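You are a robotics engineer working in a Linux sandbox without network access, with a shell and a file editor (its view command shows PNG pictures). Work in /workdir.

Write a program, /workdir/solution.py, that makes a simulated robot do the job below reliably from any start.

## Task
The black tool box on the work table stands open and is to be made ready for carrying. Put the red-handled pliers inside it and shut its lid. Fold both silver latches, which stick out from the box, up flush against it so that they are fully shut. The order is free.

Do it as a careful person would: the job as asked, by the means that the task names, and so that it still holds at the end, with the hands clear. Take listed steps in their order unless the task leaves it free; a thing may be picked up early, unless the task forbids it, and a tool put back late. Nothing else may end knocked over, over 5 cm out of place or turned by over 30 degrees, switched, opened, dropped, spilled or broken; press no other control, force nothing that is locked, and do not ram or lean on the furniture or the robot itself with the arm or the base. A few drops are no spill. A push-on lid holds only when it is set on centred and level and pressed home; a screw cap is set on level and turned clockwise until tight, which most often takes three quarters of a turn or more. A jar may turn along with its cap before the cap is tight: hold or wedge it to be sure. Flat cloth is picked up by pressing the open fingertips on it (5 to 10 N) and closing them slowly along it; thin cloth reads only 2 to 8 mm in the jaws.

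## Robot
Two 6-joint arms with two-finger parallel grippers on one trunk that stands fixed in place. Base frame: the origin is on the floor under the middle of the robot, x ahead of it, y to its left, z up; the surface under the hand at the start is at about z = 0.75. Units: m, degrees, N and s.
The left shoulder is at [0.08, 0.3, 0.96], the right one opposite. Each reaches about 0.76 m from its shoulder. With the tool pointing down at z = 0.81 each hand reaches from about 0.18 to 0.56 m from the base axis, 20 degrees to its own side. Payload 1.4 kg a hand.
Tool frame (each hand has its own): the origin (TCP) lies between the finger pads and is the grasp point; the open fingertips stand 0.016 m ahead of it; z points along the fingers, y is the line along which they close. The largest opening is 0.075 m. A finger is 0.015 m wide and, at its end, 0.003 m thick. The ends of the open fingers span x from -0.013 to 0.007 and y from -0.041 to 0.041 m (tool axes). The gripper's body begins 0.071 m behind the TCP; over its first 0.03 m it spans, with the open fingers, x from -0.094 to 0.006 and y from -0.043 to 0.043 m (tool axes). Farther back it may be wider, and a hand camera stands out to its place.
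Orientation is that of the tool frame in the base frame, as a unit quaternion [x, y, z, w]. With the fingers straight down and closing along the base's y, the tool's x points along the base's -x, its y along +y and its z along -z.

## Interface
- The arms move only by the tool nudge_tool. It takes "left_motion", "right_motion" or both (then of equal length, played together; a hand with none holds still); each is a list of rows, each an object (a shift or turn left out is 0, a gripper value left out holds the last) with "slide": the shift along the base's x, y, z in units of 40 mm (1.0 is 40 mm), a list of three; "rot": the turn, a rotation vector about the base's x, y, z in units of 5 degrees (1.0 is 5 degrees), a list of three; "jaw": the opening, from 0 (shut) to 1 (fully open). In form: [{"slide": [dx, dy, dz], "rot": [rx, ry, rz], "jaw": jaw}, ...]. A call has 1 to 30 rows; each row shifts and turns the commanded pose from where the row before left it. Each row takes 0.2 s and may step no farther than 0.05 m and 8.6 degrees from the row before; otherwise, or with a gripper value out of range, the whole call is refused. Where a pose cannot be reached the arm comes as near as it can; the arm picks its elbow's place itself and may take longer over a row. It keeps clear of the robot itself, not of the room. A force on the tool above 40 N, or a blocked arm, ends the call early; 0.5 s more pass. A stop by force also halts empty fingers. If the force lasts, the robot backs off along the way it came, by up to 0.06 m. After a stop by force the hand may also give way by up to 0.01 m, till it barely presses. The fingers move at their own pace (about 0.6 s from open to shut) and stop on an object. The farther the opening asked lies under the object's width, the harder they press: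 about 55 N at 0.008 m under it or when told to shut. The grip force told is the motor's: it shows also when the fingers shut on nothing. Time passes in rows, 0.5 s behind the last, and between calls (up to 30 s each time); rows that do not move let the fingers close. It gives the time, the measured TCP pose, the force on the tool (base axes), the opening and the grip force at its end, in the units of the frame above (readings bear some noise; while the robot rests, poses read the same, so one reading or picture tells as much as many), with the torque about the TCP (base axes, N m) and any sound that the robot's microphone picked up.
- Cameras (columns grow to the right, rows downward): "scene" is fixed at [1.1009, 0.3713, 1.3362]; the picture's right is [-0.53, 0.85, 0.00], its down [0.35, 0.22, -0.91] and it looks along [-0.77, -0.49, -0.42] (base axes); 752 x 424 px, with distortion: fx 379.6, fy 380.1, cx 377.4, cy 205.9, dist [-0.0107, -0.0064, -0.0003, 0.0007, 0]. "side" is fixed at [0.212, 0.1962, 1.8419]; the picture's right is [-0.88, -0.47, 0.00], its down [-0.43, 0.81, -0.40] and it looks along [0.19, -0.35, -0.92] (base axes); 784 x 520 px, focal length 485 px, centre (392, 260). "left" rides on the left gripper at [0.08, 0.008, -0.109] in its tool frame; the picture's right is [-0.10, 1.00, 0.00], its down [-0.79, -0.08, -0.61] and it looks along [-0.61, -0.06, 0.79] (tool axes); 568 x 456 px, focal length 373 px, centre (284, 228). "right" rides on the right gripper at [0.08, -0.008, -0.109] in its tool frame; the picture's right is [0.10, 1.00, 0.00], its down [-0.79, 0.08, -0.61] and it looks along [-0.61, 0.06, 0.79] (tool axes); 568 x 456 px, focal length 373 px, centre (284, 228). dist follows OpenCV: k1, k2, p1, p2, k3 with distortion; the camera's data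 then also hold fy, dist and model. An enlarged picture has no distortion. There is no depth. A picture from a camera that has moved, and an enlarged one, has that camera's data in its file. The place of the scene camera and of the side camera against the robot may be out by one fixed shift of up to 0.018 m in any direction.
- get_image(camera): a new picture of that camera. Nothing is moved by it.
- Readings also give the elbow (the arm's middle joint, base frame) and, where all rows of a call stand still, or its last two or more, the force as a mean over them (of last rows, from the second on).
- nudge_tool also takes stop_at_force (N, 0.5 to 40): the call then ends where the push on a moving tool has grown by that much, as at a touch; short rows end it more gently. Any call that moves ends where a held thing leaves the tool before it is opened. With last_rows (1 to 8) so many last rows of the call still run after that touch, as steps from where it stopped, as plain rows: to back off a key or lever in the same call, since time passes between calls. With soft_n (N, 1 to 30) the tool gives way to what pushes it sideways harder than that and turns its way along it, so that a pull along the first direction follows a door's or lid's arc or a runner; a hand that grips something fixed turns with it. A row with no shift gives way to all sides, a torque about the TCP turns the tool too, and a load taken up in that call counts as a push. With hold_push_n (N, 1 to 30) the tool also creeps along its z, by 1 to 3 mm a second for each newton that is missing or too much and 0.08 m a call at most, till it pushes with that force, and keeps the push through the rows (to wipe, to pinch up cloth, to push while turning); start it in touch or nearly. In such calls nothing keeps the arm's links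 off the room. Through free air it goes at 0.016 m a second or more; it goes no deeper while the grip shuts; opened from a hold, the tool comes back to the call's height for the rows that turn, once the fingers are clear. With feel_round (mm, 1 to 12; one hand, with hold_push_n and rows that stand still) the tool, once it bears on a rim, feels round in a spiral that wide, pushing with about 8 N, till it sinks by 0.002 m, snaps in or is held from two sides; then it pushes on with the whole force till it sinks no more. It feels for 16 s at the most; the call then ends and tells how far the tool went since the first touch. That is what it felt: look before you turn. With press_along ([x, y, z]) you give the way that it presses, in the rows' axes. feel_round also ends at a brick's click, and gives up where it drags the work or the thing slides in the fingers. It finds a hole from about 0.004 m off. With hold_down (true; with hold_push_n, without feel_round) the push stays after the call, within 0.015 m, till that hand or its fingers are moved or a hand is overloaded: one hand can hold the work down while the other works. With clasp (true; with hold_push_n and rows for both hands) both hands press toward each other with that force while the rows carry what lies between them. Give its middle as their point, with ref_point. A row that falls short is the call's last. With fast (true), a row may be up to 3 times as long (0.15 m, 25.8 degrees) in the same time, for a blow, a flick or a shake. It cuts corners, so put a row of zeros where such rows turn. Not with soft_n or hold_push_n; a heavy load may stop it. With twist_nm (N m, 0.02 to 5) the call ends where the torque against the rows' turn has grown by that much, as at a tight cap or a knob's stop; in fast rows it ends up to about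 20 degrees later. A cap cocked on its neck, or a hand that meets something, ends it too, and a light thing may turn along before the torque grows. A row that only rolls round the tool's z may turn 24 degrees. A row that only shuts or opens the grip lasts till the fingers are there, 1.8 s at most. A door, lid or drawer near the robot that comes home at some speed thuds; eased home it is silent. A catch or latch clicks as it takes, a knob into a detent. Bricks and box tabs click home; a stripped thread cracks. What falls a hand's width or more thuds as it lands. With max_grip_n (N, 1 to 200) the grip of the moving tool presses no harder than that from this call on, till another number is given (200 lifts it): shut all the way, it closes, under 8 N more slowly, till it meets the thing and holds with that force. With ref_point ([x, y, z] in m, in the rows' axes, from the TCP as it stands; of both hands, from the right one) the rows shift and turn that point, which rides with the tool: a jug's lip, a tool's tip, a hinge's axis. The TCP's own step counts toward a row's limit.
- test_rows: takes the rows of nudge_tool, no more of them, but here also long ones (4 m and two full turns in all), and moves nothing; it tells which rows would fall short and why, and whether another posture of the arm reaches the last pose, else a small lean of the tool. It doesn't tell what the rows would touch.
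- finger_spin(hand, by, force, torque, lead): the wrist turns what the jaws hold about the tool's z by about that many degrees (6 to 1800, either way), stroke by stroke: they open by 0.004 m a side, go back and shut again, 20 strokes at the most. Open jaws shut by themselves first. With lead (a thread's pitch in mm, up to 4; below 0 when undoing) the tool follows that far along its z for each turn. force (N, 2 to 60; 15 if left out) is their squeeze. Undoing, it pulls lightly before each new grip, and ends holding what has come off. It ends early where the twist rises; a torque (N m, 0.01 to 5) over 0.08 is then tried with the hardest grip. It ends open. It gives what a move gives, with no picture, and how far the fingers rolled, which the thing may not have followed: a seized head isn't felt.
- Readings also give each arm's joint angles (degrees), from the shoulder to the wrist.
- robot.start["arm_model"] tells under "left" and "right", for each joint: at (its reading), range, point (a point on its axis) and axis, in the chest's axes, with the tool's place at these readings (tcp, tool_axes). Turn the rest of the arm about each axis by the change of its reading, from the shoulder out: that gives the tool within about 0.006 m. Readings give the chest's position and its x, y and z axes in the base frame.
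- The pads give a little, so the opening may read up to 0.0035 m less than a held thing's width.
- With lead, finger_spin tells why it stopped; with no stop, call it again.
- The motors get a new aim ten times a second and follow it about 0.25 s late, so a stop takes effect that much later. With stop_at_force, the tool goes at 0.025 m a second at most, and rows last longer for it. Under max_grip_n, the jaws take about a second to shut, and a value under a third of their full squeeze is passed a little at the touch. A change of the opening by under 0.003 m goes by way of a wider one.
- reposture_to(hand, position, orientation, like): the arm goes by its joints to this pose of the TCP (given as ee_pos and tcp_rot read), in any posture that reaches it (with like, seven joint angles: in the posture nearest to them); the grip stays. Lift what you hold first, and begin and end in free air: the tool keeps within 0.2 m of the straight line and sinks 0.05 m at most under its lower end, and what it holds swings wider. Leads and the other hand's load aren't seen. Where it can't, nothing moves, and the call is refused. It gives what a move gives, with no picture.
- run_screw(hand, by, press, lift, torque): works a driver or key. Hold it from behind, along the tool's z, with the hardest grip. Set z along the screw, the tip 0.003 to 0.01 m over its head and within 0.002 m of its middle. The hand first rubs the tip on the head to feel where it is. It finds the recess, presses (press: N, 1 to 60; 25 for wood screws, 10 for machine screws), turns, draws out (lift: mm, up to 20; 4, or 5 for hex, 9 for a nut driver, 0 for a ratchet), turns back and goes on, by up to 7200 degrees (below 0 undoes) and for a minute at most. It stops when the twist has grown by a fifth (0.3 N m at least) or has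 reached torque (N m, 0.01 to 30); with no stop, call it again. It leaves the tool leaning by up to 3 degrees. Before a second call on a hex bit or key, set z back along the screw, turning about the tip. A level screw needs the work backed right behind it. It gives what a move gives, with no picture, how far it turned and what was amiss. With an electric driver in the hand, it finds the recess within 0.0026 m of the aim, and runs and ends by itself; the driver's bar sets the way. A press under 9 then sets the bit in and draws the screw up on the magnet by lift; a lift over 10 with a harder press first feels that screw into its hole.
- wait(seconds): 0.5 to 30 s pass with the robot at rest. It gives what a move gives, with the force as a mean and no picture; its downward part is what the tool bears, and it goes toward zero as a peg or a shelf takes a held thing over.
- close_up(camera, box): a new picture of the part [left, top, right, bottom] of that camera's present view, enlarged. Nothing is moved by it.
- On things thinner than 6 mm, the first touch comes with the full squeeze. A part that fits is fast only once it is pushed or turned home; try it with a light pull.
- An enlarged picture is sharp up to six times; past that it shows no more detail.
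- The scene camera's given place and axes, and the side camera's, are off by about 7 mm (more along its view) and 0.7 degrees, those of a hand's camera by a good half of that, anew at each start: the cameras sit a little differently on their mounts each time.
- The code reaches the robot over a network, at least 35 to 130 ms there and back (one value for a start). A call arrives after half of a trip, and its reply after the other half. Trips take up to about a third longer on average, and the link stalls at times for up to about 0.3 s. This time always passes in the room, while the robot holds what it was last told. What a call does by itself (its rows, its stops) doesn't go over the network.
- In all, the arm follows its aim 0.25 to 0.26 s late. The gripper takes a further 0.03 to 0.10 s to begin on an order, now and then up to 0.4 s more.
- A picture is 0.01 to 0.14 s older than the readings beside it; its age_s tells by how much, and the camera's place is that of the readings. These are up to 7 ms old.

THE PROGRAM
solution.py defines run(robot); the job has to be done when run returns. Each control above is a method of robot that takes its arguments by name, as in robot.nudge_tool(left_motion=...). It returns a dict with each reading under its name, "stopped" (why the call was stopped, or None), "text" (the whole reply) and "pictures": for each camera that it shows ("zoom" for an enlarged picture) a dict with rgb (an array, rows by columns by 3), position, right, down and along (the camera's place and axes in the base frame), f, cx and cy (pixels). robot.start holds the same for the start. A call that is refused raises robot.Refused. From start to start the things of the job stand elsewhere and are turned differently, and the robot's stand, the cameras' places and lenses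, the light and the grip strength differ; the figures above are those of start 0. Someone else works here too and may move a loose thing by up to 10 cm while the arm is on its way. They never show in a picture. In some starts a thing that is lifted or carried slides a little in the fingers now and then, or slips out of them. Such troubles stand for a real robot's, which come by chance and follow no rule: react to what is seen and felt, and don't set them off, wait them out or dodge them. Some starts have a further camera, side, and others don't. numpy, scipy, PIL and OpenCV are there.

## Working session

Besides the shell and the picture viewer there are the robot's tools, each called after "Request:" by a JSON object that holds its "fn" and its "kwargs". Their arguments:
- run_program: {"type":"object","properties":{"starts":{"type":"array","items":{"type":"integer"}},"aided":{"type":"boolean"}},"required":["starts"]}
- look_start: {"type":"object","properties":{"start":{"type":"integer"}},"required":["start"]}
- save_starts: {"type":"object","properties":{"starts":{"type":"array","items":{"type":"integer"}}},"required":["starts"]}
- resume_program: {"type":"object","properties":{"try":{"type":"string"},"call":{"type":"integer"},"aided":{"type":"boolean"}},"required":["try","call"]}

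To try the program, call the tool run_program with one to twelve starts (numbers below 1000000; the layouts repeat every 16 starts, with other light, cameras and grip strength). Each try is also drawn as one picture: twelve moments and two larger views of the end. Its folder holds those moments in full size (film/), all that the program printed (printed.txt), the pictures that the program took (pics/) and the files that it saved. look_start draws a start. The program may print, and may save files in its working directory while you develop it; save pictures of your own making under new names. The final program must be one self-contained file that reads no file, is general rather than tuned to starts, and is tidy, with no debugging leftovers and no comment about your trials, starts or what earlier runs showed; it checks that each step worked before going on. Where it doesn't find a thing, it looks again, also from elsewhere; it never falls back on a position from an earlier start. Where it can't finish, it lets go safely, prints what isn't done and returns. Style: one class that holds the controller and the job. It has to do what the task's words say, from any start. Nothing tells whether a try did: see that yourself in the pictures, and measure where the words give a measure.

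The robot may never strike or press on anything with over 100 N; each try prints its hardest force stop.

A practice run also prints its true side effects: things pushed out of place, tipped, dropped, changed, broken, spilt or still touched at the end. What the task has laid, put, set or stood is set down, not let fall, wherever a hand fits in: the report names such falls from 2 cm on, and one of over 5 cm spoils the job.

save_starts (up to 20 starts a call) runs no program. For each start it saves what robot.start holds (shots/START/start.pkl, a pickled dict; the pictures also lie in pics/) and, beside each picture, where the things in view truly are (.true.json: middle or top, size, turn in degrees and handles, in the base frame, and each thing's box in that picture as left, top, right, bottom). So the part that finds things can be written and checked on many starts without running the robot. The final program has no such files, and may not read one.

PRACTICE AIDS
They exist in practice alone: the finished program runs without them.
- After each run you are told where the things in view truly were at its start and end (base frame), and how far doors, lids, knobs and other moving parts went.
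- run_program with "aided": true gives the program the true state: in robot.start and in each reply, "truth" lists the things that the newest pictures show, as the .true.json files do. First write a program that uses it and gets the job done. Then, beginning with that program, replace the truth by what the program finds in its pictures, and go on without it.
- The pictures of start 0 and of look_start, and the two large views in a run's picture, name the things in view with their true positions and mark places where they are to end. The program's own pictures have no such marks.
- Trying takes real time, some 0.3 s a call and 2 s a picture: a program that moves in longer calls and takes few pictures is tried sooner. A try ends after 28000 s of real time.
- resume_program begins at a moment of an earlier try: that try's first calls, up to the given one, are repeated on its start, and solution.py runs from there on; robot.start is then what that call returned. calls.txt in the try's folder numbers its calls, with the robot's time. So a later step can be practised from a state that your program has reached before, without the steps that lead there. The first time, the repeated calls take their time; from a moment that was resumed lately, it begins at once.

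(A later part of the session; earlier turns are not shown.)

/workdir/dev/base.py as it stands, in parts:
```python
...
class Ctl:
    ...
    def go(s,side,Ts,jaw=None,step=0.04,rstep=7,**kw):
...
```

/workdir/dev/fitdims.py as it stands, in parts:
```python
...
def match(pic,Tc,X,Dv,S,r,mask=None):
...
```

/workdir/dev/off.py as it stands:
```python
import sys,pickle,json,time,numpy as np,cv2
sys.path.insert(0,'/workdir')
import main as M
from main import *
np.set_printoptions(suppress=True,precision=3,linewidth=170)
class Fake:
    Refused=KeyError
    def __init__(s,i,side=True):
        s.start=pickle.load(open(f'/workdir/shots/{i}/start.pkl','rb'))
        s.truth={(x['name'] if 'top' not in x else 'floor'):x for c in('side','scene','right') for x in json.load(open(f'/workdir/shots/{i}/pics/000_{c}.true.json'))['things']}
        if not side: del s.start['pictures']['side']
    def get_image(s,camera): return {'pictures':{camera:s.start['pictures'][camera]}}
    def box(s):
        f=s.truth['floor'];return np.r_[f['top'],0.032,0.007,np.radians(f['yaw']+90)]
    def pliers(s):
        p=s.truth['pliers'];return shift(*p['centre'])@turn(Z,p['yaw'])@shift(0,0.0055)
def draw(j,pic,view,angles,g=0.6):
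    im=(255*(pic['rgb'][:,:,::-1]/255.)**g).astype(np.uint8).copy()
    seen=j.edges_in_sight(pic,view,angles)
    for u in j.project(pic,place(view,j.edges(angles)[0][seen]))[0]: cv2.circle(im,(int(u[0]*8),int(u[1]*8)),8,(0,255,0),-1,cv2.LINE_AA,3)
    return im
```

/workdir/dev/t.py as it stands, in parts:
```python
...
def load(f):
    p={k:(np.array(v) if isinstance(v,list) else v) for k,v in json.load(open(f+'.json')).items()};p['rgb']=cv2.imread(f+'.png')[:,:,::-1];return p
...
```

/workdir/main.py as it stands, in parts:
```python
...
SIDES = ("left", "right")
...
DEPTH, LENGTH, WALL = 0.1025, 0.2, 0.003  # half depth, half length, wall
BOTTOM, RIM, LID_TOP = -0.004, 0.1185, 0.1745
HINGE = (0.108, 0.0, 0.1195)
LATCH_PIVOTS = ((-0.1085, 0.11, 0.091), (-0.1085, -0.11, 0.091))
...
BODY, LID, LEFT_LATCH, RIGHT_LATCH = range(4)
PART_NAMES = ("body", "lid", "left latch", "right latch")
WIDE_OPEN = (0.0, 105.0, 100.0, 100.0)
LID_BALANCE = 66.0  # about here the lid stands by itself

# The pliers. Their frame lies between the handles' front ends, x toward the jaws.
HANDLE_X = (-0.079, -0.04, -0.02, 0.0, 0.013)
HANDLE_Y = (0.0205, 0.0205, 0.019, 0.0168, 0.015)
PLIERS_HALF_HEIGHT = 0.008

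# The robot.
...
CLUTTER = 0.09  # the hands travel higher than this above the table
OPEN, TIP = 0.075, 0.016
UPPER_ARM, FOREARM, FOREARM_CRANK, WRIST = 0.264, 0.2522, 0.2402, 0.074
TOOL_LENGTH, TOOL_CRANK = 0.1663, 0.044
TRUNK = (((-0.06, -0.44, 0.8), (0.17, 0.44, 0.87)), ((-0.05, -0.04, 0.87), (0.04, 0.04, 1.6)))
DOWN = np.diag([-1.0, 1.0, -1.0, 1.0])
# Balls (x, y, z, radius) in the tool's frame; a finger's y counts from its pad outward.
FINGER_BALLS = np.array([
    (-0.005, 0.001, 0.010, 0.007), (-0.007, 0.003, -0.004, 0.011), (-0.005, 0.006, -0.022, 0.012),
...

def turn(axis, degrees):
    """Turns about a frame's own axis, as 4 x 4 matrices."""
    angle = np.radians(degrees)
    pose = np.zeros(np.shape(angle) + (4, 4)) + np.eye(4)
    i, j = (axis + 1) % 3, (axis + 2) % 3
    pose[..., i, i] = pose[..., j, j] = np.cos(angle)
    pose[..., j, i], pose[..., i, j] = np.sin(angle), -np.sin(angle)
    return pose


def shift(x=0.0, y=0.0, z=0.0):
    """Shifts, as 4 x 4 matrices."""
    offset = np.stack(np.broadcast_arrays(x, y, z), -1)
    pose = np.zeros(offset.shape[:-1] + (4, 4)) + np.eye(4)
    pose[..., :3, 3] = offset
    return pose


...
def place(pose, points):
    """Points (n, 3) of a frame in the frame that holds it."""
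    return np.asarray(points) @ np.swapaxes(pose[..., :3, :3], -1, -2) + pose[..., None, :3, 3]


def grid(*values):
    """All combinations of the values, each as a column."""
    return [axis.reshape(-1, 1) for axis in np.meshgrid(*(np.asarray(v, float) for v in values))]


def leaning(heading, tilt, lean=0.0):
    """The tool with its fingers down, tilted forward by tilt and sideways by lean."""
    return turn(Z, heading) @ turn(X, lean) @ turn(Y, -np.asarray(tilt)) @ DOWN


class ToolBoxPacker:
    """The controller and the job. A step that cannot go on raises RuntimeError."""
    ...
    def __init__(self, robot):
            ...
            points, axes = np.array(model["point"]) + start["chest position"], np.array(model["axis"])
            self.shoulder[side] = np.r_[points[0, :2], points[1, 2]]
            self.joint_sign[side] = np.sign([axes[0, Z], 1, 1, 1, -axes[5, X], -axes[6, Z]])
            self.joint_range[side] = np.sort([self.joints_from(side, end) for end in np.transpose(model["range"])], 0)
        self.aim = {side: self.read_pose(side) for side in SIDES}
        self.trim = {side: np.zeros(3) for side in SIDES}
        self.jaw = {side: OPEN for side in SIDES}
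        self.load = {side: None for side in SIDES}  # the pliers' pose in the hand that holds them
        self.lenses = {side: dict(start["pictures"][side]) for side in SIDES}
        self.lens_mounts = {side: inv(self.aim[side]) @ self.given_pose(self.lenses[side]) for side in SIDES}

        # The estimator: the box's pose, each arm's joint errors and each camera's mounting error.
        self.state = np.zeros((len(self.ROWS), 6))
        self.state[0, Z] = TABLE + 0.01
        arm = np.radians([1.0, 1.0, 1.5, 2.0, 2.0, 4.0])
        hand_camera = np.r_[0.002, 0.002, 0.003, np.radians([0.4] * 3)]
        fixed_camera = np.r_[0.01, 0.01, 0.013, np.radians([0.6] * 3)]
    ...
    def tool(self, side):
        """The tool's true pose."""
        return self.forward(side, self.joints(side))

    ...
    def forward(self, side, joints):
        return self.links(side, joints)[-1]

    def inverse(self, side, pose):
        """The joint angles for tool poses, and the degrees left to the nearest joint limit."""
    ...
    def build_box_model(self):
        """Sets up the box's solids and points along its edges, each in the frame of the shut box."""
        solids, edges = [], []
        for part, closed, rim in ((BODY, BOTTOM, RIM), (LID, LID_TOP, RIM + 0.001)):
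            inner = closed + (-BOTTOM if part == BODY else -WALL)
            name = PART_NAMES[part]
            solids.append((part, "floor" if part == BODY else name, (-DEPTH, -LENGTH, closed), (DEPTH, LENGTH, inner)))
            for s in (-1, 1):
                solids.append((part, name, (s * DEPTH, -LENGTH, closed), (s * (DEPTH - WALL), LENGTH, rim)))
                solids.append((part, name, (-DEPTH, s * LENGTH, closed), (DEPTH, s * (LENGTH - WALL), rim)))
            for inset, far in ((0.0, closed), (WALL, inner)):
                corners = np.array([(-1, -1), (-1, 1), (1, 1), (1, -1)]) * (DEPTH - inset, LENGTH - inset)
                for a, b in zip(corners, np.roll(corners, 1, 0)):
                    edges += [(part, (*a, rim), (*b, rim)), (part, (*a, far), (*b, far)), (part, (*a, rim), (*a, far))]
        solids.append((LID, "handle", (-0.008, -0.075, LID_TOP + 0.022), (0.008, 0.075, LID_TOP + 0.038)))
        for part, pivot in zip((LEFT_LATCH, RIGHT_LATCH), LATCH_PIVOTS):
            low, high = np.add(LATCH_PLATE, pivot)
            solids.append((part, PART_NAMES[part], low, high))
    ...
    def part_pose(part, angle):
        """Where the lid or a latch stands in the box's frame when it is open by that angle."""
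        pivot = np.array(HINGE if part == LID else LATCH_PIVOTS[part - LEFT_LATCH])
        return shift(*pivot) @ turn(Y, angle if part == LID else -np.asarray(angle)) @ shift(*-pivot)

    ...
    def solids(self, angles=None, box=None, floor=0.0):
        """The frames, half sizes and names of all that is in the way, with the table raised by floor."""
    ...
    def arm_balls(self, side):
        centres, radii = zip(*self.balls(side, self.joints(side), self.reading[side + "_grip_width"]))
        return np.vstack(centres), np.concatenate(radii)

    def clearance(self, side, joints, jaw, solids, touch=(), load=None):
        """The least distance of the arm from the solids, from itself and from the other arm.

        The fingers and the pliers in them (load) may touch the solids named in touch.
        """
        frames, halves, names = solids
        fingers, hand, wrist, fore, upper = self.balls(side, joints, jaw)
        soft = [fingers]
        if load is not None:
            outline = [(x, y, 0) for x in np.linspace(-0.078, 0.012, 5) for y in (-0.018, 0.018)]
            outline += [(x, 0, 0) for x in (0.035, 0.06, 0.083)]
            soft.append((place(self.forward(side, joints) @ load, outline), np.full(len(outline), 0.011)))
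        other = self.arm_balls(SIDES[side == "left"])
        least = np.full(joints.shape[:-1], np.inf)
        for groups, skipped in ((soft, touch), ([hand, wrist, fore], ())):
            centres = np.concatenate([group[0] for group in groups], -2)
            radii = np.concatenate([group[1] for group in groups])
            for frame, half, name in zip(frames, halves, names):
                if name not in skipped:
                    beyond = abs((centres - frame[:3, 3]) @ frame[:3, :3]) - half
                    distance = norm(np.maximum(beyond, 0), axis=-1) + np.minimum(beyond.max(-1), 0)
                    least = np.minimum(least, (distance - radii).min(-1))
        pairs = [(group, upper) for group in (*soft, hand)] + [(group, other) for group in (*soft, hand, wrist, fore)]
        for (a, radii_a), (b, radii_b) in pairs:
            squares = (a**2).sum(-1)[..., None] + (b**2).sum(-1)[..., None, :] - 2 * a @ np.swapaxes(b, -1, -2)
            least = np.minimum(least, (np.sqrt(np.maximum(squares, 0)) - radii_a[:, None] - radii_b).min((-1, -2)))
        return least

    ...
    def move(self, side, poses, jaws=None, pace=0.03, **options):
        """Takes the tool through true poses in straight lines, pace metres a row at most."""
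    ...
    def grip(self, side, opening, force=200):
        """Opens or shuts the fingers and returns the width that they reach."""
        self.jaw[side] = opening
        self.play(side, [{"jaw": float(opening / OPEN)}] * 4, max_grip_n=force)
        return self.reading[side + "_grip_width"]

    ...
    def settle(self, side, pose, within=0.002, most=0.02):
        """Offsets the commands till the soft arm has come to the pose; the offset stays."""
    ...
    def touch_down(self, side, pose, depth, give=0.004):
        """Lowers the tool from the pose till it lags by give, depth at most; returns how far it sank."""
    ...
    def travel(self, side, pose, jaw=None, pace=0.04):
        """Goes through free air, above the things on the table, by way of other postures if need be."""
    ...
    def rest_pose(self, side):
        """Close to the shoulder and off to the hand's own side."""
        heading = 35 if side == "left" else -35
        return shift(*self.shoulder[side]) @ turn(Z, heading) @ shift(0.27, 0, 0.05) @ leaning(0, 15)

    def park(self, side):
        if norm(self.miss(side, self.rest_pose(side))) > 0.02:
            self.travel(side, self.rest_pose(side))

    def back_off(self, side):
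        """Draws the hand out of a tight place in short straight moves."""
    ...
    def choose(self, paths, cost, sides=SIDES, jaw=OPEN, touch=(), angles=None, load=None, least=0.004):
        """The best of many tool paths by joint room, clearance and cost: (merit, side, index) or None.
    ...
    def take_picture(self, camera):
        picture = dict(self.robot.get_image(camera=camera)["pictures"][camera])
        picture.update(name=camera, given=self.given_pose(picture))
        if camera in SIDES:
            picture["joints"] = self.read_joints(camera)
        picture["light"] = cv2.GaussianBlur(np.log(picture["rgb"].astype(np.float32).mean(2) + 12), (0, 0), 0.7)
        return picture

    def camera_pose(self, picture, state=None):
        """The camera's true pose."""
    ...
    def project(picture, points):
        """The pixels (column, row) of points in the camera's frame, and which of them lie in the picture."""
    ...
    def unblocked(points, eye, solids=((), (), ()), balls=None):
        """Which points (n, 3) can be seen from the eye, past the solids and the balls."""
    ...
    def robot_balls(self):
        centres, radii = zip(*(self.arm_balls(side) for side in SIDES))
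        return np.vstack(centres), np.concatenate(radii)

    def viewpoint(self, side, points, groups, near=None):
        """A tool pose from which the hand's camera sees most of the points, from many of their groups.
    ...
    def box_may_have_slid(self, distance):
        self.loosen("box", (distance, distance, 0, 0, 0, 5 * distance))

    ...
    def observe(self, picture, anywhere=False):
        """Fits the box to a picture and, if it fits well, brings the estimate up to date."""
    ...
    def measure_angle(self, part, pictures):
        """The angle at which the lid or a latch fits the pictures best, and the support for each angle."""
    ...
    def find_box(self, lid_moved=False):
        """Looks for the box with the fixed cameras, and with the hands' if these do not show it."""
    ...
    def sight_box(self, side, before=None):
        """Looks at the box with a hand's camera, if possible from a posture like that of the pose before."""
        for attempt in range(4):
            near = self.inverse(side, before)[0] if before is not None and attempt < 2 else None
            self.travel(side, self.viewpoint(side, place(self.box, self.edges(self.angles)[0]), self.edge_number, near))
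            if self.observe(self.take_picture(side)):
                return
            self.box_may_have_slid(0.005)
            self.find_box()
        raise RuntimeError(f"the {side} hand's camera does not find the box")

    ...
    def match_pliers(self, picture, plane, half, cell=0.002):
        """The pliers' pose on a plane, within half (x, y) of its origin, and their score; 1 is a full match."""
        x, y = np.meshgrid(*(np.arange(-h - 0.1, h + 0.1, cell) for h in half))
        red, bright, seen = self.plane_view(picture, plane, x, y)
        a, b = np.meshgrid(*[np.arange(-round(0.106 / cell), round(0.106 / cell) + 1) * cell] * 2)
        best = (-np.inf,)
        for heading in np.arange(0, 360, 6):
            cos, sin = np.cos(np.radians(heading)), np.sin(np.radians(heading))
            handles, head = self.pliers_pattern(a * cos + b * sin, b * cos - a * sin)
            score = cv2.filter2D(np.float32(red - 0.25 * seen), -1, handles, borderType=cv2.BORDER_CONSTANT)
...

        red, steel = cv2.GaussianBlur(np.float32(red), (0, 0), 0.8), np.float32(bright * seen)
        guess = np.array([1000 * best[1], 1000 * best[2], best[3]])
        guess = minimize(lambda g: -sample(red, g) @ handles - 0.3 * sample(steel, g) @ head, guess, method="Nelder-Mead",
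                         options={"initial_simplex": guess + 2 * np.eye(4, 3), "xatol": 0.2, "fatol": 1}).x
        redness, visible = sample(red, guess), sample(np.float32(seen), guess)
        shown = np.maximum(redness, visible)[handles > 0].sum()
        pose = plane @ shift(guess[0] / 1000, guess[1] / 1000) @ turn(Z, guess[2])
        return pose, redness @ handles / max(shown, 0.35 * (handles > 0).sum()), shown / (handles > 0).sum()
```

```bash
cd /workdir; cat > /tmp/job.py <<'E'

    def spot_pliers(self, picture, near=None):
        """The best match for the pliers, on the table or in the box: (score, share shown, pose)."""
        middle, half = ((0.45, 0.0), (0.3, 0.55)) if near is None else (near[:2, 3], (0.12, 0.12))
        matches = [self.match_pliers(picture, shift(*middle, self.table + PLIERS_MIDDLE), half)]
        if near is None or self.in_box(near) or self.in_box(matches[0][2]):
            inside = self.match_pliers(picture, self.box @ shift(z=PLIERS_MIDDLE), (0.02, 0.12))
            matches = [match for match in matches if not self.in_box(match[2])] + [inside]
        return max(matches, key=lambda match: match[0] * min(match[1], 0.8))

    def in_box(self, pliers):
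        """Whether the pliers lie between the box's walls."""
        ends = place(inv(self.box) @ pliers, [(-0.06, 0, 0), (0.06, 0, 0)])
        return bool((abs(ends[:, :2]) < (DEPTH, LENGTH)).all())

    def inspect_pliers(self, side, pliers, before=None):
        """Looks from close by for the pliers that are thought to lie there; returns their pose or None."""
        x, y = grid(np.linspace(-0.1, 0.1, 9), (-0.04, -0.02, 0.02, 0.04))
        for _ in range(3):
            near = None if before is None else self.inverse(side, before)[0]
            self.travel(side, self.viewpoint(side, place(pliers, np.hstack([x, y, 0 * x])), np.arange(len(x)), near))
            score, shown, seen = self.spot_pliers(self.take_picture(side), pliers)
            if score < 0.45:
                return None
            if score > 0.6 and (shown > 0.85 or shown > 0.45 and norm(seen[:3, 3] - pliers[:3, 3]) < 0.02):
                return seen
            pliers, before = seen, None
        return None

    def survey(self):
        """Yields pictures of the table and the box's floor: first the fixed cameras', then the hands'."""
        for side in SIDES:
            self.park(side)
        for camera in self.fixed_cameras:
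            yield self.take_picture(camera)
        x, y = grid(np.arange(0.15, 0.7, 0.035), np.arange(-0.55, 0.56, 0.035))
        points = np.hstack([x, y, 0 * x + self.table + 0.02])
        distance = {side: norm((points - self.shoulder[side])[:, :2], axis=1) for side in SIDES}
        for _ in range(2):
            unseen = np.minimum(*distance.values()) < 0.55
            for _ in range(10):
                wanted = {side: unseen & (distance[side] < 0.55) for side in SIDES}
                side = max(reversed(SIDES), key=lambda side: wanted[side].sum())
                if wanted[side].sum() < 8:
                    break
                self.park(other(side))
                self.travel(side, self.viewpoint(side, points[wanted[side]], np.arange(wanted[side].sum())))
                picture = self.take_picture(side)
                eye = self.camera_pose(picture)
                framed = self.project(picture, place(inv(eye), points) * (1.1, 1.1, 1))[1]
                unseen &= ~(framed & self.unblocked(points, eye[:3, 3], self.solids(), self.robot_balls()))
                yield picture

    def find_pliers(self):
        """Finds the pliers, where they were last or else anywhere, and makes sure of them from close by."""
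        def guesses():
            if self.pliers is not None:
                yield self.pliers
            for picture in self.survey():
                score, _, pose = self.spot_pliers(picture)
                if score > 0.55:
                    yield pose

        for guess in guesses():
            distance, side = min((norm(guess[:2, 3] - self.shoulder[side][:2]), side) for side in SIDES)
            if distance < 0.65:
                self.park(other(side))
                self.pliers = self.inspect_pliers(side, guess)
                if self.pliers is not None:
                    return
        raise RuntimeError("the pliers were not found")

    # ------------------------------------------------------------------ putting the pliers in

    @staticmethod
    def hold(pitch, flip=0.0, along=0.0):
        """The tool in the pliers' frame, across both handles, with its fingertips level with their underside."""
        lift = 0.01 * abs(np.sin(np.radians(pitch))) - PLIERS_MIDDLE
        return shift(along, 0, lift) @ leaning(flip, pitch) @ FINGERTIP

    def plan_grasp(self, ease):
        """The best hand and way to the pliers; ease gives each hand and pitch its worth for setting down."""
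        options = []
        for side in {side for side, _ in ease}:
            pitches = [pitch for hand, pitch in ease if hand == side]
            pitch, flip, along, slant = grid(pitches, (0, 180), (0.0, -0.015, -0.035), (0, 1))
            grasps = self.pliers @ self.hold(pitch, flip, along)
            way = np.where(slant[..., None], grasps[..., :3, Z] / grasps[..., Z, Z, None], (0, 0, 1))
            paths = shift(*np.moveaxis(way * np.array([0.13, 0.09, 0.05, 0.012, 0])[:, None], -1, 0)) @ grasps
            cost = 0.008 * abs(pitch) - 20 * along - [[ease[side, p]] for p in pitch[:, 0]]
            choice = self.choose(paths, cost, (side,), touch=("table",))
            if choice:
                options.append((choice[0], side, paths[choice[2]]))
        if not options:
            raise RuntimeError("no hand can get at the pliers")
        return max(options, key=lambda option: option[0])[1:]

    def plan_setting_down(self, side, load):
        """The best way down into the box for pliers that lie so in the hand: (merit, path) or None."""
        headings = np.r_[-135:-44:15, 45:136:15]
        x, y, heading, tilt, lean, slant = grid(np.linspace(-0.04, 0.04, 5), np.linspace(-0.09, 0.09, 7), headings,
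                                                np.arange(-10, 41, 10), (-12, 0, 12), (0, 1))
        ends = shift(x, y) @ leaning(heading, tilt, lean) @ FINGERTIP
        heights = place(ends @ load, PLIERS_OUTLINE)[..., Z]
        ends = shift(z=np.maximum(PLIERS_MIDDLE - heights.min(-1), 0.002)) @ ends
        way = np.where(slant[..., None], ends[..., :3, Z] / ends[..., Z, Z, None], (0, 0, 1))
        paths = self.box @ shift(*np.moveaxis(way * np.array([0.17, 0.125, 0.08, 0.04, 0.012, 0])[:, None], -1, 0)) @ ends
        choice = self.choose(paths, 25 * np.ptp(heights, axis=-1), (side,), HELD + 0.015, ("floor", "table"), load=load)
        return choice and (choice[0], paths[choice[2]])

    def pick_up(self):
        """Grasps the pliers and lifts them clear of the things on the table; returns the hand."""
        ease = {}
        for side in SIDES:
            if norm(self.pliers[:2, 3] - self.shoulder[side][:2]) < 0.65:
                for pitch in range(-20, 41, 10):
                    plan = self.plan_setting_down(side, inv(self.hold(pitch)))
                    if plan:
                        ease[side, pitch] = plan[0]
        side, path = self.plan_grasp(ease)
        ease = {key: worth for key, worth in ease.items() if key[0] == side}
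        self.park(other(side))
        self.grip(side, OPEN)
        self.sight_box(side, path[0])
        self.pliers = self.inspect_pliers(side, self.pliers, path[0])
        if self.pliers is None:
            raise RuntimeError("the pliers are no longer where they were")
        path = self.plan_grasp(ease)[1]
        self.travel(side, path[0])
        self.move(side, path[1:3], pace=0.02)

        score, _, seen = self.spot_pliers(self.take_picture(side), self.pliers)
        change = inv(self.pliers) @ seen
        if score < 0.5 or norm(change[:2, 3]) > 0.02 or change[X, X] < 0.97:
            self.pliers = seen if score > 0.5 else self.pliers
            raise RuntimeError("the pliers are no longer where they were")
        path, self.pliers = seen @ inv(self.pliers) @ path, seen
        self.settle(side, path[2])
        self.move(side, path[3], pace=0.01)
        self.touch_down(side, path[3], 0.03)
        width = self.grip(side, 0.0)
        if not HELD - 0.012 < width < HELD + 0.015:
            self.grip(side, OPEN)
            raise RuntimeError("the pliers were not caught by both handles")
        self.load[side] = inv(self.tool(side) @ shift(z=0)) @ self.pliers
        self.load[side][Y, 3] = 0.0
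        self.lift_out(side)
        return side

    def lift_out(self, side):
        """Lifts the pliers, after drawing them sideways if something stands over them."""
        heading, aside, onward = grid(np.radians(np.arange(0, 360, 30)), (0, 0.03, 0.06, 0.1), (0, 0.04))
        out = aside * (0, 1, 1, 1, 1) + onward * (0, 0, 0.3, 0.6, 1)
        paths = shift(out * np.cos(heading), out * np.sin(heading), (0.012, 0.012, 0.06, 0.11, 0.16)) @ self.tool(side)
        choice = self.choose(paths, 8 * aside + 3 * onward, (side,), HELD, ("table",), load=self.load[side], least=-0.01)
        if not choice:
            raise RuntimeError("the pliers cannot be lifted from there")
        self.move(side, paths[choice[2]], pace=0.015)

    def holds(self, side):
        """Whether the hand still has the pliers; if not, they are taken to lie under it."""
        if self.load[side] is not None and self.reading[side + "_grip_width"] < 0.008:
            self.pliers, self.load[side] = self.lying_below(side), None
        return self.load[side] is not None

    def lying_below(self, side):
        """The pose of the held pliers if they were laid flat right under the hand."""
        pose = self.tool(side) @ self.load[side]
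        return shift(*pose[:2, 3], self.table + PLIERS_MIDDLE) @ turn(Z, np.degrees(np.arctan2(pose[Y, X], pose[X, X])))

    def set_down(self, side):
        """Carries the pliers over the box, lowers them till they rest on its floor and lets go."""
        self.find_box()
        plan = self.plan_setting_down(side, self.load[side])
        if not plan:
            raise RuntimeError("there is no way to set the pliers down in the box")
        path, box = plan[1], self.box
        self.travel(side, path[0], pace=0.025)
        if not self.observe(self.take_picture(side)):
            self.find_box()
        if not self.holds(side) or norm((self.box - box)[:3, 3]) > 0.025:
            raise RuntimeError("the pliers have slipped or the box has moved")
        path = self.box @ inv(box) @ path
        self.settle(side, path[0], within=0.004)
        self.move(side, path[1:-1], pace=0.012)
        self.let_go(side, path[-2])
        self.move(side, path[-3::-1], pace=0.02)

    def let_go(self, side, pose):
        """Lowers the pliers from the pose till they bear on what is under them, and opens the fingers a little."""
        self.touch_down(side, pose, 0.05, give=0.006)
        self.pliers, self.load[side] = self.lying_below(side), None
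        self.grip(side, min(OPEN, self.reading[side + "_grip_width"] + 0.015))

    def stow_pliers(self):
        """One go at the pliers; True once they are seen to lie in the box."""
        side = next((side for side in SIDES if self.holds(side)), None)
        if side is None:
            self.find_pliers()
            if self.in_box(self.pliers):
                return True
            side = self.pick_up()
        self.set_down(side)
        return False

    # ------------------------------------------------------------------ shutting the lid

    def lid_stages(self, angles):
        """The angles of all parts while the lid goes through these."""
        return np.where(np.arange(4) == LID, np.array(angles)[:, None], self.angles)

    def plan_lowering(self, angle):
        """The best way to take the lid's edge between the open fingers and lower it: (merit, side, path) or None."""
        spots = np.array([(-DEPTH, y, 0) for y in (-0.165, -0.055, 0.055, 0.165)]
                         + [(x, s * LENGTH, -90 * s) for x in (-0.075, -0.05) for s in (-1, 1)])
        skews = (-35, -18, 0, 18, 35)
        spot, first_skew, last_skew, first_dip, last_dip, flip = grid(
            range(len(spots)), skews, skews, (-25, -12, 0, 15), (0, 10, 20), (-90, 90))
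        x, y, facing = np.moveaxis(spots[spot.astype(int)], -1, 0)
        share = np.r_[0, np.linspace(0, 1, 11), 1, 1]
        skew, dip = first_skew + share * (last_skew - first_skew), first_dip + share * (last_dip - first_dip)
        half, slope = (LID_TOP - HINGE[Z]) / 2, np.radians(dip)
        deep = 0.022 + half * abs(np.sin(slope))
        under = -half * np.cos(slope)
        over = -under + np.maximum(np.tan(slope), 0) * (deep + half * np.sin(slope))
        centre = np.where(share < 0.85, (under + over) / 2, under + OPEN / 2)
        deep = deep - np.r_[0.055, np.zeros(11), 0.03, 0.06]
        last = np.degrees(0.009 / (HINGE[X] - x))
        angles = angle + share * (last - angle)
        paths = (self.box @ self.part_pose(LID, angles) @ shift(x, y, HINGE[Z] + half) @ turn(Z, facing + skew)
                 @ turn(Y, 90 + dip) @ shift(-centre, 0, deep) @ turn(Z, flip) @ FINGERTIP)
        cost = 0.004 * (abs(first_skew) + abs(last_skew)) + 0.012 * abs(first_dip) + 0.006 * last_dip + 5 * (x + DEPTH)
        touch = [()] + [("lid", "lid front")] * 9 + [("lid", "lid front", "body")] * 4
        choice = self.choose(paths, cost, touch=touch, angles=self.lid_stages(angles.mean(0)))
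        return choice and (choice[0], choice[1], paths[choice[2]])

    def plan_drawing(self, angle):
        """The best way to pinch the lid's front wall and draw it over: (merit, side, path) or None."""
        skews = np.arange(-45, 46, 15)
        y, first_skew, last_skew, flip = grid((-0.16, -0.055, 0.055, 0.16), skews, skews, (-90, 90))
        share = np.r_[0, np.linspace(0, 1, 6), 1]
        angles = angle + share * (LID_BALANCE - angle)
        deep = np.r_[-0.03, np.full(6, 0.028), -0.03]
        paths = (self.box @ self.part_pose(LID, angles) @ shift(WALL / 2 - DEPTH, y, HINGE[Z])
                 @ turn(X, first_skew + share * (last_skew - first_skew)) @ shift(z=deep) @ turn(Z, flip) @ FINGERTIP)
        cost = 0.005 * (abs(first_skew) + abs(last_skew))
        choice = self.choose(paths, cost, jaw=PINCH, touch=("lid front",), angles=self.lid_stages(angles))
        return choice and (choice[0], choice[1], paths[choice[2]])

    def aim_at_box(self, side, path):
        """Looks at the box from near the path's start and moves the path by what that has shown."""
        box = self.box
        self.park(other(side))
        self.sight_box(side, path[0])
        change = inv(box) @ self.box
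        if norm(change[:3, 3]) > 0.025 or change[X, X] < 0.997:
            raise RuntimeError("the box is not where it was")
        return self.box @ inv(box) @ path

    def shut_lid(self):
        """One go at the lid; True once it is seen to be shut."""
        angle = self.angles[LID]
        if angle < 2.5:
            return True
        lowering = self.plan_lowering(angle)
        drawing = self.plan_drawing(angle) if angle > LID_BALANCE + 15 and (not lowering or lowering[0] < 1.5) else None
        if not (lowering or drawing):
            raise RuntimeError("no hand can get at the lid")
        _, side, path = drawing or lowering
        path = self.aim_at_box(side, path)
        if abs(self.angles[LID] - angle) > 2:
            return False
        self.travel(side, path[0], PINCH if drawing else OPEN)
        self.settle(side, path[0])
        self.move(side, path[1], pace=0.012)
        if drawing:
            self.grip(side, 0.0)
            self.move(side, path[2:-1], pace=0.008)
            self.grip(side, PINCH)
            self.angles[LID] = LID_BALANCE
            self.move(side, path[-1], pace=0.012)
        else:
            self.trim[side] = np.zeros(3)
            self.move(side, path[2:8], pace=0.012)
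            self.move(side, path[8:-2], pace=0.006)
            self.angles[LID] = 0.0
            self.move(side, path[-2:], pace=0.004)
        self.box_may_have_slid(0.004)
        self.back_off(side)
        self.check_part(side, LID)
        return False

    def check_part(self, side, part):
        """Measures how far the lid or a latch stands open, with that hand's camera and the fixed ones."""
        pictures = [self.sight_box(side)] + [self.take_picture(camera) for camera in self.fixed_cameras]
        self.angles[part] = self.measure_angle(part, pictures)[0]

    # ------------------------------------------------------------------ folding the latches

    def plan_folding(self, part):
        """The best way for the shut fingers to get under a latch and wipe it up: (side, path)."""
        heading, tilt, roll = grid(np.arange(-60, 61, 10), (50, 58, 65, 72, 80), (-120, -105, -90, -75, -60, 60, 75, 90, 105, 120))
        x, z = np.transpose(LATCH_TRACK)
        paths = self.box @ shift(x, LATCH_PIVOTS[part - LEFT_LATCH][Y], z) @ leaning(heading, tilt) @ turn(Z, roll) @ FINGERTIP
        cost = 0.008 * abs(heading) + 0.02 * abs(tilt - 72) + 0.01 * abs(abs(roll) - 90)
        choice = self.choose(paths, cost, jaw=0.0, touch=(PART_NAMES[part],))
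        if not choice:
            raise RuntimeError(f"no hand can get at the {PART_NAMES[part]}")
        return choice[1], paths[choice[2]]

    def fold_latch(self, part):
        """One go at a latch; True once it is seen to be shut."""
        side, path = self.plan_folding(part)
        path = self.aim_at_box(side, path)
        self.travel(side, path[0], 0.0)
        self.move(side, path[1], pace=0.02)
        self.settle(side, path[1])
        self.move(side, path[2:-2], pace=0.008)
        self.settle(side, path[-3], within=0.004, most=0.012)
        for share in np.linspace(0, 1.3, 7)[1:]:
            if "heard: click" in self.reading["text"]:
                break
            self.move(side, shift(*(share * (path[-2] - path[-3])[:3, 3])) @ path[-3], pace=0.005)
        self.angles[part] = 0.0
        self.move(side, path[-1], pace=0.015)
        self.box_may_have_slid(0.003)
        self.check_part(side, part)
        return self.angles[part] < 10

    # ------------------------------------------------------------------ the job

    def achieve(self, step, *arguments):
        """Repeats a step till it has worked, with the hands drawn clear and a new look after each mishap."""
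        for _ in range(8):
            try:
                if step(*arguments):
                    return True
            except RuntimeError as trouble:
                print(f"Trying again: {trouble}.")
                self.recover()
        return False

    def recover(self):
        for side in SIDES:
            try:
                if not self.holds(side) and self.jaw[side] < PINCH:
                    self.grip(side, PINCH)
                self.back_off(side)
                if not self.holds(side):
                    self.park(side)
            except RuntimeError as trouble:
                print(f"While drawing back: {trouble}.")
        self.box_may_have_slid(0.005)
        self.find_box(lid_moved=True)

    def run(self):
        for side in SIDES:
            self.move(side, shift(-0.06, 0, 0.09) @ self.tool(side))
            self.park(side)
        self.find_box()
        done = self.achieve(self.stow_pliers) and self.achieve(self.shut_lid)
        done = done and all([self.achieve(self.fold_latch, part) for part in (RIGHT_LATCH, LEFT_LATCH)])
        for side in SIDES:
            self.park(side)
        print("done" if done else "not done")


def run(robot):
    ToolBoxPacker(robot).run()
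E
python - <<'E'
s=open('/workdir/main.py').read()
s=s.rstrip('\n')+'\n'+open('/tmp/job.py').read()
s=s.replace("PLIERS_HALF_HEIGHT = 0.008\n","""PLIERS_OUTLINE = ([(x, y, 0) for x in np.linspace(-0.078, 0.012, 5) for y in (-0.018, 0.018)]
                  + [(x, 0, 0) for x in (0.035, 0.06, 0.083)])
PLIERS_MIDDLE = 0.009  # above what they lie on
HELD = 0.046  # the jaws' opening across both handles
""")
s=s.replace("""            outline = [(x, y, 0) for x in np.linspace(-0.078, 0.012, 5) for y in (-0.018, 0.018)]
            outline += [(x, 0, 0) for x in (0.035, 0.06, 0.083)]
            soft.append((place(self.forward(side, joints) @ load, outline), np.full(len(outline), 0.011)))
        other = self.arm_balls(SIDES[side == "left"])
""","""            soft.append((place(self.forward(side, joints) @ load, PLIERS_OUTLINE), np.full(len(PLIERS_OUTLINE), 0.011)))
        other_arm = self.arm_balls(other(side))
""")
s=s.replace("[(group, other) for group in","[(group, other_arm) for group in")
s=s.replace("OPEN, TIP = 0.075, 0.016\n","OPEN, PINCH = 0.075, 0.035  # openings of the jaws\n")
s=s.replace("DOWN = np.diag([-1.0, 1.0, -1.0, 1.0])\n","""DOWN = np.diag([-1.0, 1.0, -1.0, 1.0])
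FINGERTIP = np.array([(1, 0, 0, 0.003), (0, 1, 0, 0), (0, 0, 1, -0.016), (0, 0, 0, 1)])  # the tool, from its tips
""")
s=s.replace("LID_BALANCE = 66.0  # about here the lid stands by itself\n","""LID_BALANCE = 66.0  # about here the lid stands by itself
# The fingertips' track (x, z): down in front of a latch, in under it, up, home, and away again.
LATCH_TRACK = ((-0.2, 0.16), (-0.19, 0.05), (-0.14, 0.05), (-0.142, 0.11), (-0.137, 0.126), (-0.117, 0.128), (-0.18, 0.16))
""")
s=s.replace('''def turn(axis, degrees):''','''def other(side):
    return "left" if side == "right" else "right"


def turn(axis, degrees):''')
s=s.replace("""                solids.append((part, name, (s * DEPTH, -LENGTH, closed), (s * (DEPTH - WALL), LENGTH, rim)))
""","""                wall = "lid front" if (part, s) == (LID, -1) else name
                solids.append((part, wall, (s * DEPTH, -LENGTH, closed), (s * (DEPTH - WALL), LENGTH, rim)))
""")
s=s.replace("""        self.lenses = {side""","""        self.pliers = None  # where they were last known to lie
        self.lenses = {side""")
s=s.replace('''"""The pliers' pose on a plane, within half (x, y) of its origin, and their score; 1 is a full match."""''','''"""Finds the pliers on a plane, within half (x, y) of its origin: (score up to 1, share shown, pose)."""''')
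s=s.replace("return pose, redness @ handles / max(shown, 0.35 * (handles > 0).sum()), shown / (handles > 0).sum()","return redness @ handles / max(shown, 0.35 * (handles > 0).sum()), shown / (handles > 0).sum(), pose")
s=s.replace("""            if self.observe(self.take_picture(side)):
                return
            self.box_may_have_slid(0.005)""","""            picture = self.take_picture(side)
            if self.observe(picture):
                return picture
            self.box_may_have_slid(0.005)""")
open('/workdir/main.py','w').write(s)
E
cat > dev/t_plan.py <<'E'
from off import *
def setup(i):
    r=Fake(i);j=ToolBoxPacker(r);j.state[0]=r.box();j.box_found=True
    j.reading=dict(j.reading)
    for s in SIDES:
        p=j.rest_pose(s);j.reading[s+'_ee_pos']=p[:3,3];j.reading[s+'_tcp_rot']=Rotation.from_matrix(p[:3,:3]).as_quat()
    return r,j
def desc(j,side,path,T=None):
    q,room=j.inverse(side,path);T=np.eye(4) if T is None else inv(T)
    f=lambda P:f"{np.round((T@P@inv(FINGERTIP))[:3,3],3)} z{np.round((T@P)[:3,2],2)}"
    return f"{side} room {room.min():.0f} {f(path[1])} -> {f(path[-3])}"
if __name__=='__main__':
  for i in map(int,sys.argv[2:]):
    r,j=setup(i);print('start',i,r.box()[[0,1,5]])
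    if 'p' in sys.argv[1]:
        t=time.time();j.pliers=r.pliers();ease={}
        for side in ('right',):
            for pitch in range(-20,41,10):
                p=j.plan_setting_down(side,inv(j.hold(pitch)))
                if p: ease[side,pitch]=p[0]
        print('  ease',{k[1]:round(v,2) for k,v in ease.items()},f'{time.time()-t:.1f}s')
        try:
            side,path=j.plan_grasp(ease);print('  grasp',desc(j,side,path[[0,-1,-1,-1]],j.pliers))
            p=j.plan_setting_down(side,inv(path[-1])@j.pliers);print('  place',round(p[0],2),desc(j,side,p[1][[0,0,-1,-1,-1]],j.box))
        except RuntimeError as e: print('  ',e)
    if 'l' in sys.argv[1]:
        for a in(105,66):
            t=time.time();p=j.plan_lowering(a);print('  lower',a,p and (round(p[0],2),desc(j,p[1],p[2],j.box)),f'{time.time()-t:.1f}s')
        p=j.plan_drawing(105);print('  draw',p and (round(p[0],2),desc(j,p[1],p[2],j.box)))
    if 'c' in sys.argv[1]:
        j.angles[LID]=0
        for part in(3,2):
            try: s,p=j.plan_folding(part);print('  latch',part,desc(j,s,p[[0,1,1,1]],j.box))
            except RuntimeError as e: print('  ',e)
E
cd dev; export OMP_NUM_THREADS=1 OPENBLAS_NUM_THREADS=1; python t_plan.py lc 0 1 2 4 6 7 15
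```

```text
start 0 [ 0.587 -0.036 -0.785]
  lower 105 (np.float64(2.1), 'right room 15 [ 0.182 -0.178  0.289] z[-0.  1. -0.] -> [-0.054 -0.173  0.155] z[ 0.52  0.77 -0.37]') 0.3s
  lower 66 (np.float64(2.17), 'right room 20 [ 0.055 -0.152  0.307] z[ 0.33  0.57 -0.75] -> [-0.069 -0.155  0.155] z[ 0.88  0.29 -0.38]') 0.4s
  draw None
  latch 3 right room 16 [-0.19 -0.11  0.05] z[ 0.89  0.33 -0.31] -> [-0.19 -0.11  0.05] z[ 0.89  0.33 -0.31]
  latch 2 left room 33 [-0.19  0.11  0.05] z[ 0.95  0.   -0.31] -> [-0.19  0.11  0.05] z[ 0.95  0.   -0.31]
start 1 [ 0.587  0.034 -0.785]
  lower 105 (np.float64(2.17), 'right room 16 [ 0.182 -0.178  0.289] z[-0.  1. -0.] -> [-0.063 -0.168  0.156] z[ 0.27  0.89 -0.36]') 0.3s
  lower 66 (np.float64(2.17), 'right room 16 [ 0.059 -0.178  0.298] z[-0.  1. -0.] -> [-0.063 -0.168  0.156] z[ 0.27  0.89 -0.36]') 0.6s
  draw None
  latch 3 left room 22 [-0.19 -0.11  0.05] z[ 0.89 -0.33 -0.31] -> [-0.19 -0.11  0.05] z[ 0.89 -0.33 -0.31]
  latch 2 left room 33 [-0.19  0.11  0.05] z[ 0.95  0.   -0.31] -> [-0.19  0.11  0.05] z[ 0.95  0.   -0.31]
start 2 [ 0.622  0.07  -0.785]
  lower 105 (np.float64(2.24), 'right room 21 [ 0.182 -0.178  0.289] z[-0.  1. -0.] -> [-0.073 -0.167  0.156] z[-0.02  0.94 -0.34]') 0.6s
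  lower 66 (np.float64(2.24), 'right room 21 [ 0.059 -0.178  0.298] z[-0.  1. -0.] -> [-0.073 -0.167  0.156] z[-0.02  0.94 -0.34]') 0.6s
  draw None
  latch 3 left room 18 [-0.19 -0.11  0.05] z[ 0.94 -0.17 -0.31] -> [-0.19 -0.11  0.05] z[ 0.94 -0.17 -0.31]
  latch 2 left room 30 [-0.19  0.11  0.05] z[ 0.95  0.   -0.31] -> [-0.19  0.11  0.05] z[ 0.95  0.   -0.31]
start 4 [ 0.658  0.034 -0.785]
  lower 105 (np.float64(2.24), 'right room 24 [ 0.182 -0.178  0.289] z[-0.  1. -0.] -> [-0.073 -0.167  0.156] z[-0.02  0.94 -0.34]') 0.4s
  lower 66 (np.float64(2.24), 'right room 24 [ 0.059 -0.178  0.298] z[-0.  1. -0.] -> [-0.073 -0.167  0.156] z[-0.02  0.94 -0.34]') 0.4s
  draw None
  latch 3 left room 22 [-0.19 -0.11  0.05] z[ 0.94 -0.17 -0.31] -> [-0.19 -0.11  0.05] z[ 0.94 -0.17 -0.31]
  latch 2 left room 35 [-0.19  0.11  0.05] z[ 0.95  0.   -0.31] -> [-0.19  0.11  0.05] z[ 0.95  0.   -0.31]
start 6 [0.591 0.139 0.   ]
  lower 105 None 0.1s
  lower 66 (np.float64(1.96), 'right room 12 [ 0.064 -0.173  0.3  ] z[0.19 0.98 0.08] -> [-0.064 -0.173  0.161] z[ 0.3   0.94 -0.19]') 0.3s
  draw None
  latch 3 right room 21 [-0.19 -0.11  0.05] z[ 0.94 -0.17 -0.31] -> [-0.19 -0.11  0.05] z[ 0.94 -0.17 -0.31]
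  latch 2 right room 31 [-0.19  0.11  0.05] z[ 0.85  0.31 -0.42] -> [-0.19  0.11  0.05] z[ 0.85  0.31 -0.42]
start 7 [ 0.552  0.07  -0.785]
  lower 105 (np.float64(2.17), 'right room 19 [ 0.182 -0.178  0.289] z[-0.  1. -0.] -> [-0.063 -0.168  0.156] z[ 0.27  0.89 -0.36]') 0.3s
  lower 66 (np.float64(2.17), 'right room 19 [ 0.059 -0.178  0.298] z[-0.  1. -0.] -> [-0.063 -0.168  0.156] z[ 0.27  0.89 -0.36]') 0.5s
  draw None
  latch 3 left room 22 [-0.19 -0.11  0.05] z[ 0.82 -0.48 -0.31] -> [-0.19 -0.11  0.05] z[ 0.82 -0.48 -0.31]
  latch 2 left room 27 [-0.19  0.11  0.05] z[ 0.95  0.   -0.31] -> [-0.19  0.11  0.05] z[ 0.95  0.   -0.31]
start 15 [ 0.622 -0.001 -0.785]
  lower 105 (np.float64(2.17), 'right room 15 [ 0.182 -0.178  0.289] z[-0.  1. -0.] -> [-0.063 -0.168  0.156] z[ 0.27  0.89 -0.36]') 0.3s
  lower 66 (np.float64(2.17), 'right room 15 [ 0.059 -0.178  0.298] z[-0.  1. -0.] -> [-0.063 -0.168  0.156] z[ 0.27  0.89 -0.36]') 0.4s
  draw None
  latch 3 left room 19 [-0.19 -0.11  0.05] z[ 0.91  0.   -0.42] -> [-0.19 -0.11  0.05] z[ 0.91  0.   -0.42]
  latch 2 left room 38 [-0.19  0.11  0.05] z[ 0.95  0.   -0.31] -> [-0.19  0.11  0.05] z[ 0.95  0.   -0.31]
```

```bash
cd /workdir/dev; export OMP_NUM_THREADS=1 OPENBLAS_NUM_THREADS=1; python t_plan.py p 0 1 2 3 4 5 6 7 8 9 10 11 12 13 14 15
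```

```text
start 0 [ 0.587 -0.036 -0.785]
  ease {-20: np.float64(0.11), -10: np.float64(0.55), 0: np.float64(1.06), 10: np.float64(1.98), 20: np.float64(2.28), 30: np.float64(2.5), 40: np.float64(2.5)} 1.4s
  grasp right room 40 [-0.035  0.    -0.007] z[-0.17  0.   -0.98] -> [-0.035  0.    -0.007] z[-0.17  0.   -0.98]
  place 1.62 right room 15 [ 0.004 -0.075  0.176] z[ 0.09  0.25 -0.96] -> [ 0.02  -0.03   0.006] z[ 0.09  0.25 -0.96]
start 1 [ 0.587  0.034 -0.785]
  ease {-20: np.float64(-0.37), -10: np.float64(-0.12), 0: np.float64(0.43), 10: np.float64(0.87), 20: np.float64(1.46), 30: np.float64(1.72), 40: np.float64(2.5)} 1.5s
  grasp right room 15 [-0.035 -0.    -0.003] z[-0.64  0.   -0.77] -> [-0.035 -0.    -0.003] z[-0.64  0.   -0.77]
  place 2.5 right room 16 [-0.     0.     0.176] z[ 0.17  0.62 -0.77] -> [-0.     0.     0.006] z[ 0.17  0.62 -0.77]
start 2 [ 0.622  0.07  -0.785]
  ease {-20: np.float64(-1.09), -10: np.float64(-1.17), 0: np.float64(-1.11), 40: np.float64(0.54)} 1.4s
  grasp right room 21 [ 0.    -0.    -0.003] z[-0.64  0.   -0.77] -> [ 0.    -0.    -0.003] z[-0.64  0.   -0.77]
  place 0.54 right room 6 [-0.   -0.03  0.18] z[ 0.18  0.64 -0.75] -> [-0.   -0.03  0.01] z[ 0.18  0.64 -0.75]
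start 3 [ 0.587 -0.036 -0.785]
  ease {-20: np.float64(0.11), -10: np.float64(0.56), 0: np.float64(1.06), 10: np.float64(1.98), 20: np.float64(2.29), 30: np.float64(2.5), 40: np.float64(2.5)} 1.2s
  grasp right room 39 [-0.015  0.    -0.007] z[-0.17  0.   -0.98] -> [-0.015  0.    -0.007] z[-0.17  0.   -0.98]
  place 2.23 right room 15 [ 0.004 -0.075  0.176] z[ 0.09  0.25 -0.96] -> [ 0.02  -0.03   0.006] z[ 0.09  0.25 -0.96]
start 4 [ 0.658  0.034 -0.785]
  ease {-20: np.float64(-1.1), -10: np.float64(-1.17), 0: np.float64(-1.11)} 1.0s
  grasp right room 19 [ 0.     0.    -0.007] z[ 0.17 -0.   -0.98] -> [ 0.     0.    -0.007] z[ 0.17 -0.   -0.98]
  place -1.08 right room 13 [-0.02  -0.09   0.238] z[ 0.    0.64 -0.77] -> [-0.02  -0.09   0.068] z[ 0.    0.64 -0.77]
start 5 [ 0.622  0.07  -0.785]
  ease {-20: np.float64(-1.09), -10: np.float64(-1.17), 0: np.float64(-1.11), 40: np.float64(0.55)} 1.1s
  grasp right room 18 [ 0.    -0.    -0.007] z[-0.17 -0.   -0.98] -> [ 0.    -0.    -0.007] z[-0.17 -0.   -0.98]
  place -1.17 right room 18 [-0.02  -0.09   0.237] z[-0.16  0.64 -0.75] -> [-0.02  -0.09   0.067] z[-0.16  0.64 -0.75]
start 6 [0.591 0.139 0.   ]
  ease {} 0.9s
   no hand can get at the pliers
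start 7 [ 0.552  0.07  -0.785]
  ease {-20: np.float64(-0.12), -10: np.float64(0.19), 0: np.float64(0.61), 10: np.float64(0.88), 20: np.float64(1.46), 30: np.float64(1.83), 40: np.float64(2.5)} 2.0s
  grasp right room 17 [-0.     0.    -0.006] z[ 0.34 -0.   -0.94] -> [-0.     0.    -0.006] z[ 0.34 -0.   -0.94]
  place -0.12 right room 18 [ 0.    -0.103  0.227] z[-0.    0.39 -0.92] -> [-0.    -0.03   0.057] z[-0.    0.39 -0.92]
start 8 [ 0.658  0.034 -0.785]
  ease {-20: np.float64(-1.1), -10: np.float64(-1.17), 0: np.float64(-1.11)} 1.1s
  grasp right room 26 [-0.     0.    -0.009] z[ 0.  0. -1.] -> [-0.     0.    -0.009] z[ 0.  0. -1.]
  place -1.04 right room 18 [-0.02  -0.09   0.225] z[ 0.    0.64 -0.77] -> [-0.02  -0.09   0.055] z[ 0.    0.64 -0.77]
start 9 [ 0.622  0.07  -0.785]
  ease {-20: np.float64(-1.09), -10: np.float64(-1.17), 0: np.float64(-1.11), 40: np.float64(0.55)} 1.4s
  grasp right room 34 [-0.     0.    -0.003] z[-0.64 -0.   -0.77] -> [-0.     0.    -0.003] z[-0.64 -0.   -0.77]
  place 0.55 right room 6 [-0.   -0.03  0.18] z[ 0.18  0.64 -0.75] -> [-0.   -0.03  0.01] z[ 0.18  0.64 -0.75]
start 10 [ 0.587  0.034 -0.785]
  ease {-20: np.float64(-0.36), -10: np.float64(-0.12), 0: np.float64(0.43), 10: np.float64(0.87), 20: np.float64(1.46), 30: np.float64(1.72), 40: np.float64(2.5)} 1.7s
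  grasp right room 26 [ 0.    -0.    -0.003] z[-0.64  0.   -0.77] -> [ 0.    -0.    -0.003] z[-0.64  0.   -0.77]
  place 2.5 right room 16 [-0.     0.     0.176] z[ 0.17  0.62 -0.77] -> [-0.     0.     0.006] z[ 0.17  0.62 -0.77]
start 11 [ 0.552  0.07  -0.785]
  ease {-20: np.float64(-0.12), -10: np.float64(0.19), 0: np.float64(0.61), 10: np.float64(0.88), 20: np.float64(1.46), 30: np.float64(1.83), 40: np.float64(2.5)} 1.4s
   no hand can get at the pliers
start 12 [0.591 0.139 0.   ]
  ease {} 0.6s
   no hand can get at the pliers
start 13 [ 0.587  0.034 -0.785]
  ease {-20: np.float64(-0.35), -10: np.float64(-0.12), 0: np.float64(0.43), 10: np.float64(0.87), 20: np.float64(1.46), 30: np.float64(1.72), 40: np.float64(2.5)} 1.3s
  grasp right room 30 [-0.035  0.    -0.009] z[ 0.  0. -1.] -> [-0.035  0.    -0.009] z[ 0.  0. -1.]
  place 0.32 right room 14 [ 0.    -0.103  0.21 ] z[-0.    0.39 -0.92] -> [ 0.   -0.03  0.04] z[-0.    0.39 -0.92]
start 14 [ 0.587 -0.036 -0.785]
  ease {-20: np.float64(0.12), -10: np.float64(0.56), 0: np.float64(1.06), 10: np.float64(1.98), 20: np.float64(2.29), 30: np.float64(2.5), 40: np.float64(2.5)} 1.2s
  grasp right room 23 [ 0.     0.    -0.007] z[-0.17 -0.   -0.98] -> [ 0.     0.    -0.007] z[-0.17 -0.   -0.98]
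  place 0.56 right room 9 [-0.011 -0.108  0.189] z[ 0.18  0.1  -0.98] -> [ 0.02  -0.09   0.019] z[ 0.18  0.1  -0.98]
start 15 [ 0.622 -0.001 -0.785]
  ease {-20: np.float64(-0.61), -10: np.float64(-0.59), 0: np.float64(-0.17), 10: np.float64(0.08), 20: np.float64(0.61), 30: np.float64(1.12), 40: np.float64(2.05)} 1.5s
  grasp right room 37 [ 0.     0.    -0.003] z[-0.64  0.   -0.77] -> [ 0.     0.    -0.003] z[-0.64  0.   -0.77]
  place 2.05 right room 12 [0.   0.   0.18] z[ 0.16  0.64 -0.75] -> [0.   0.   0.01] z[ 0.16  0.64 -0.75]
```

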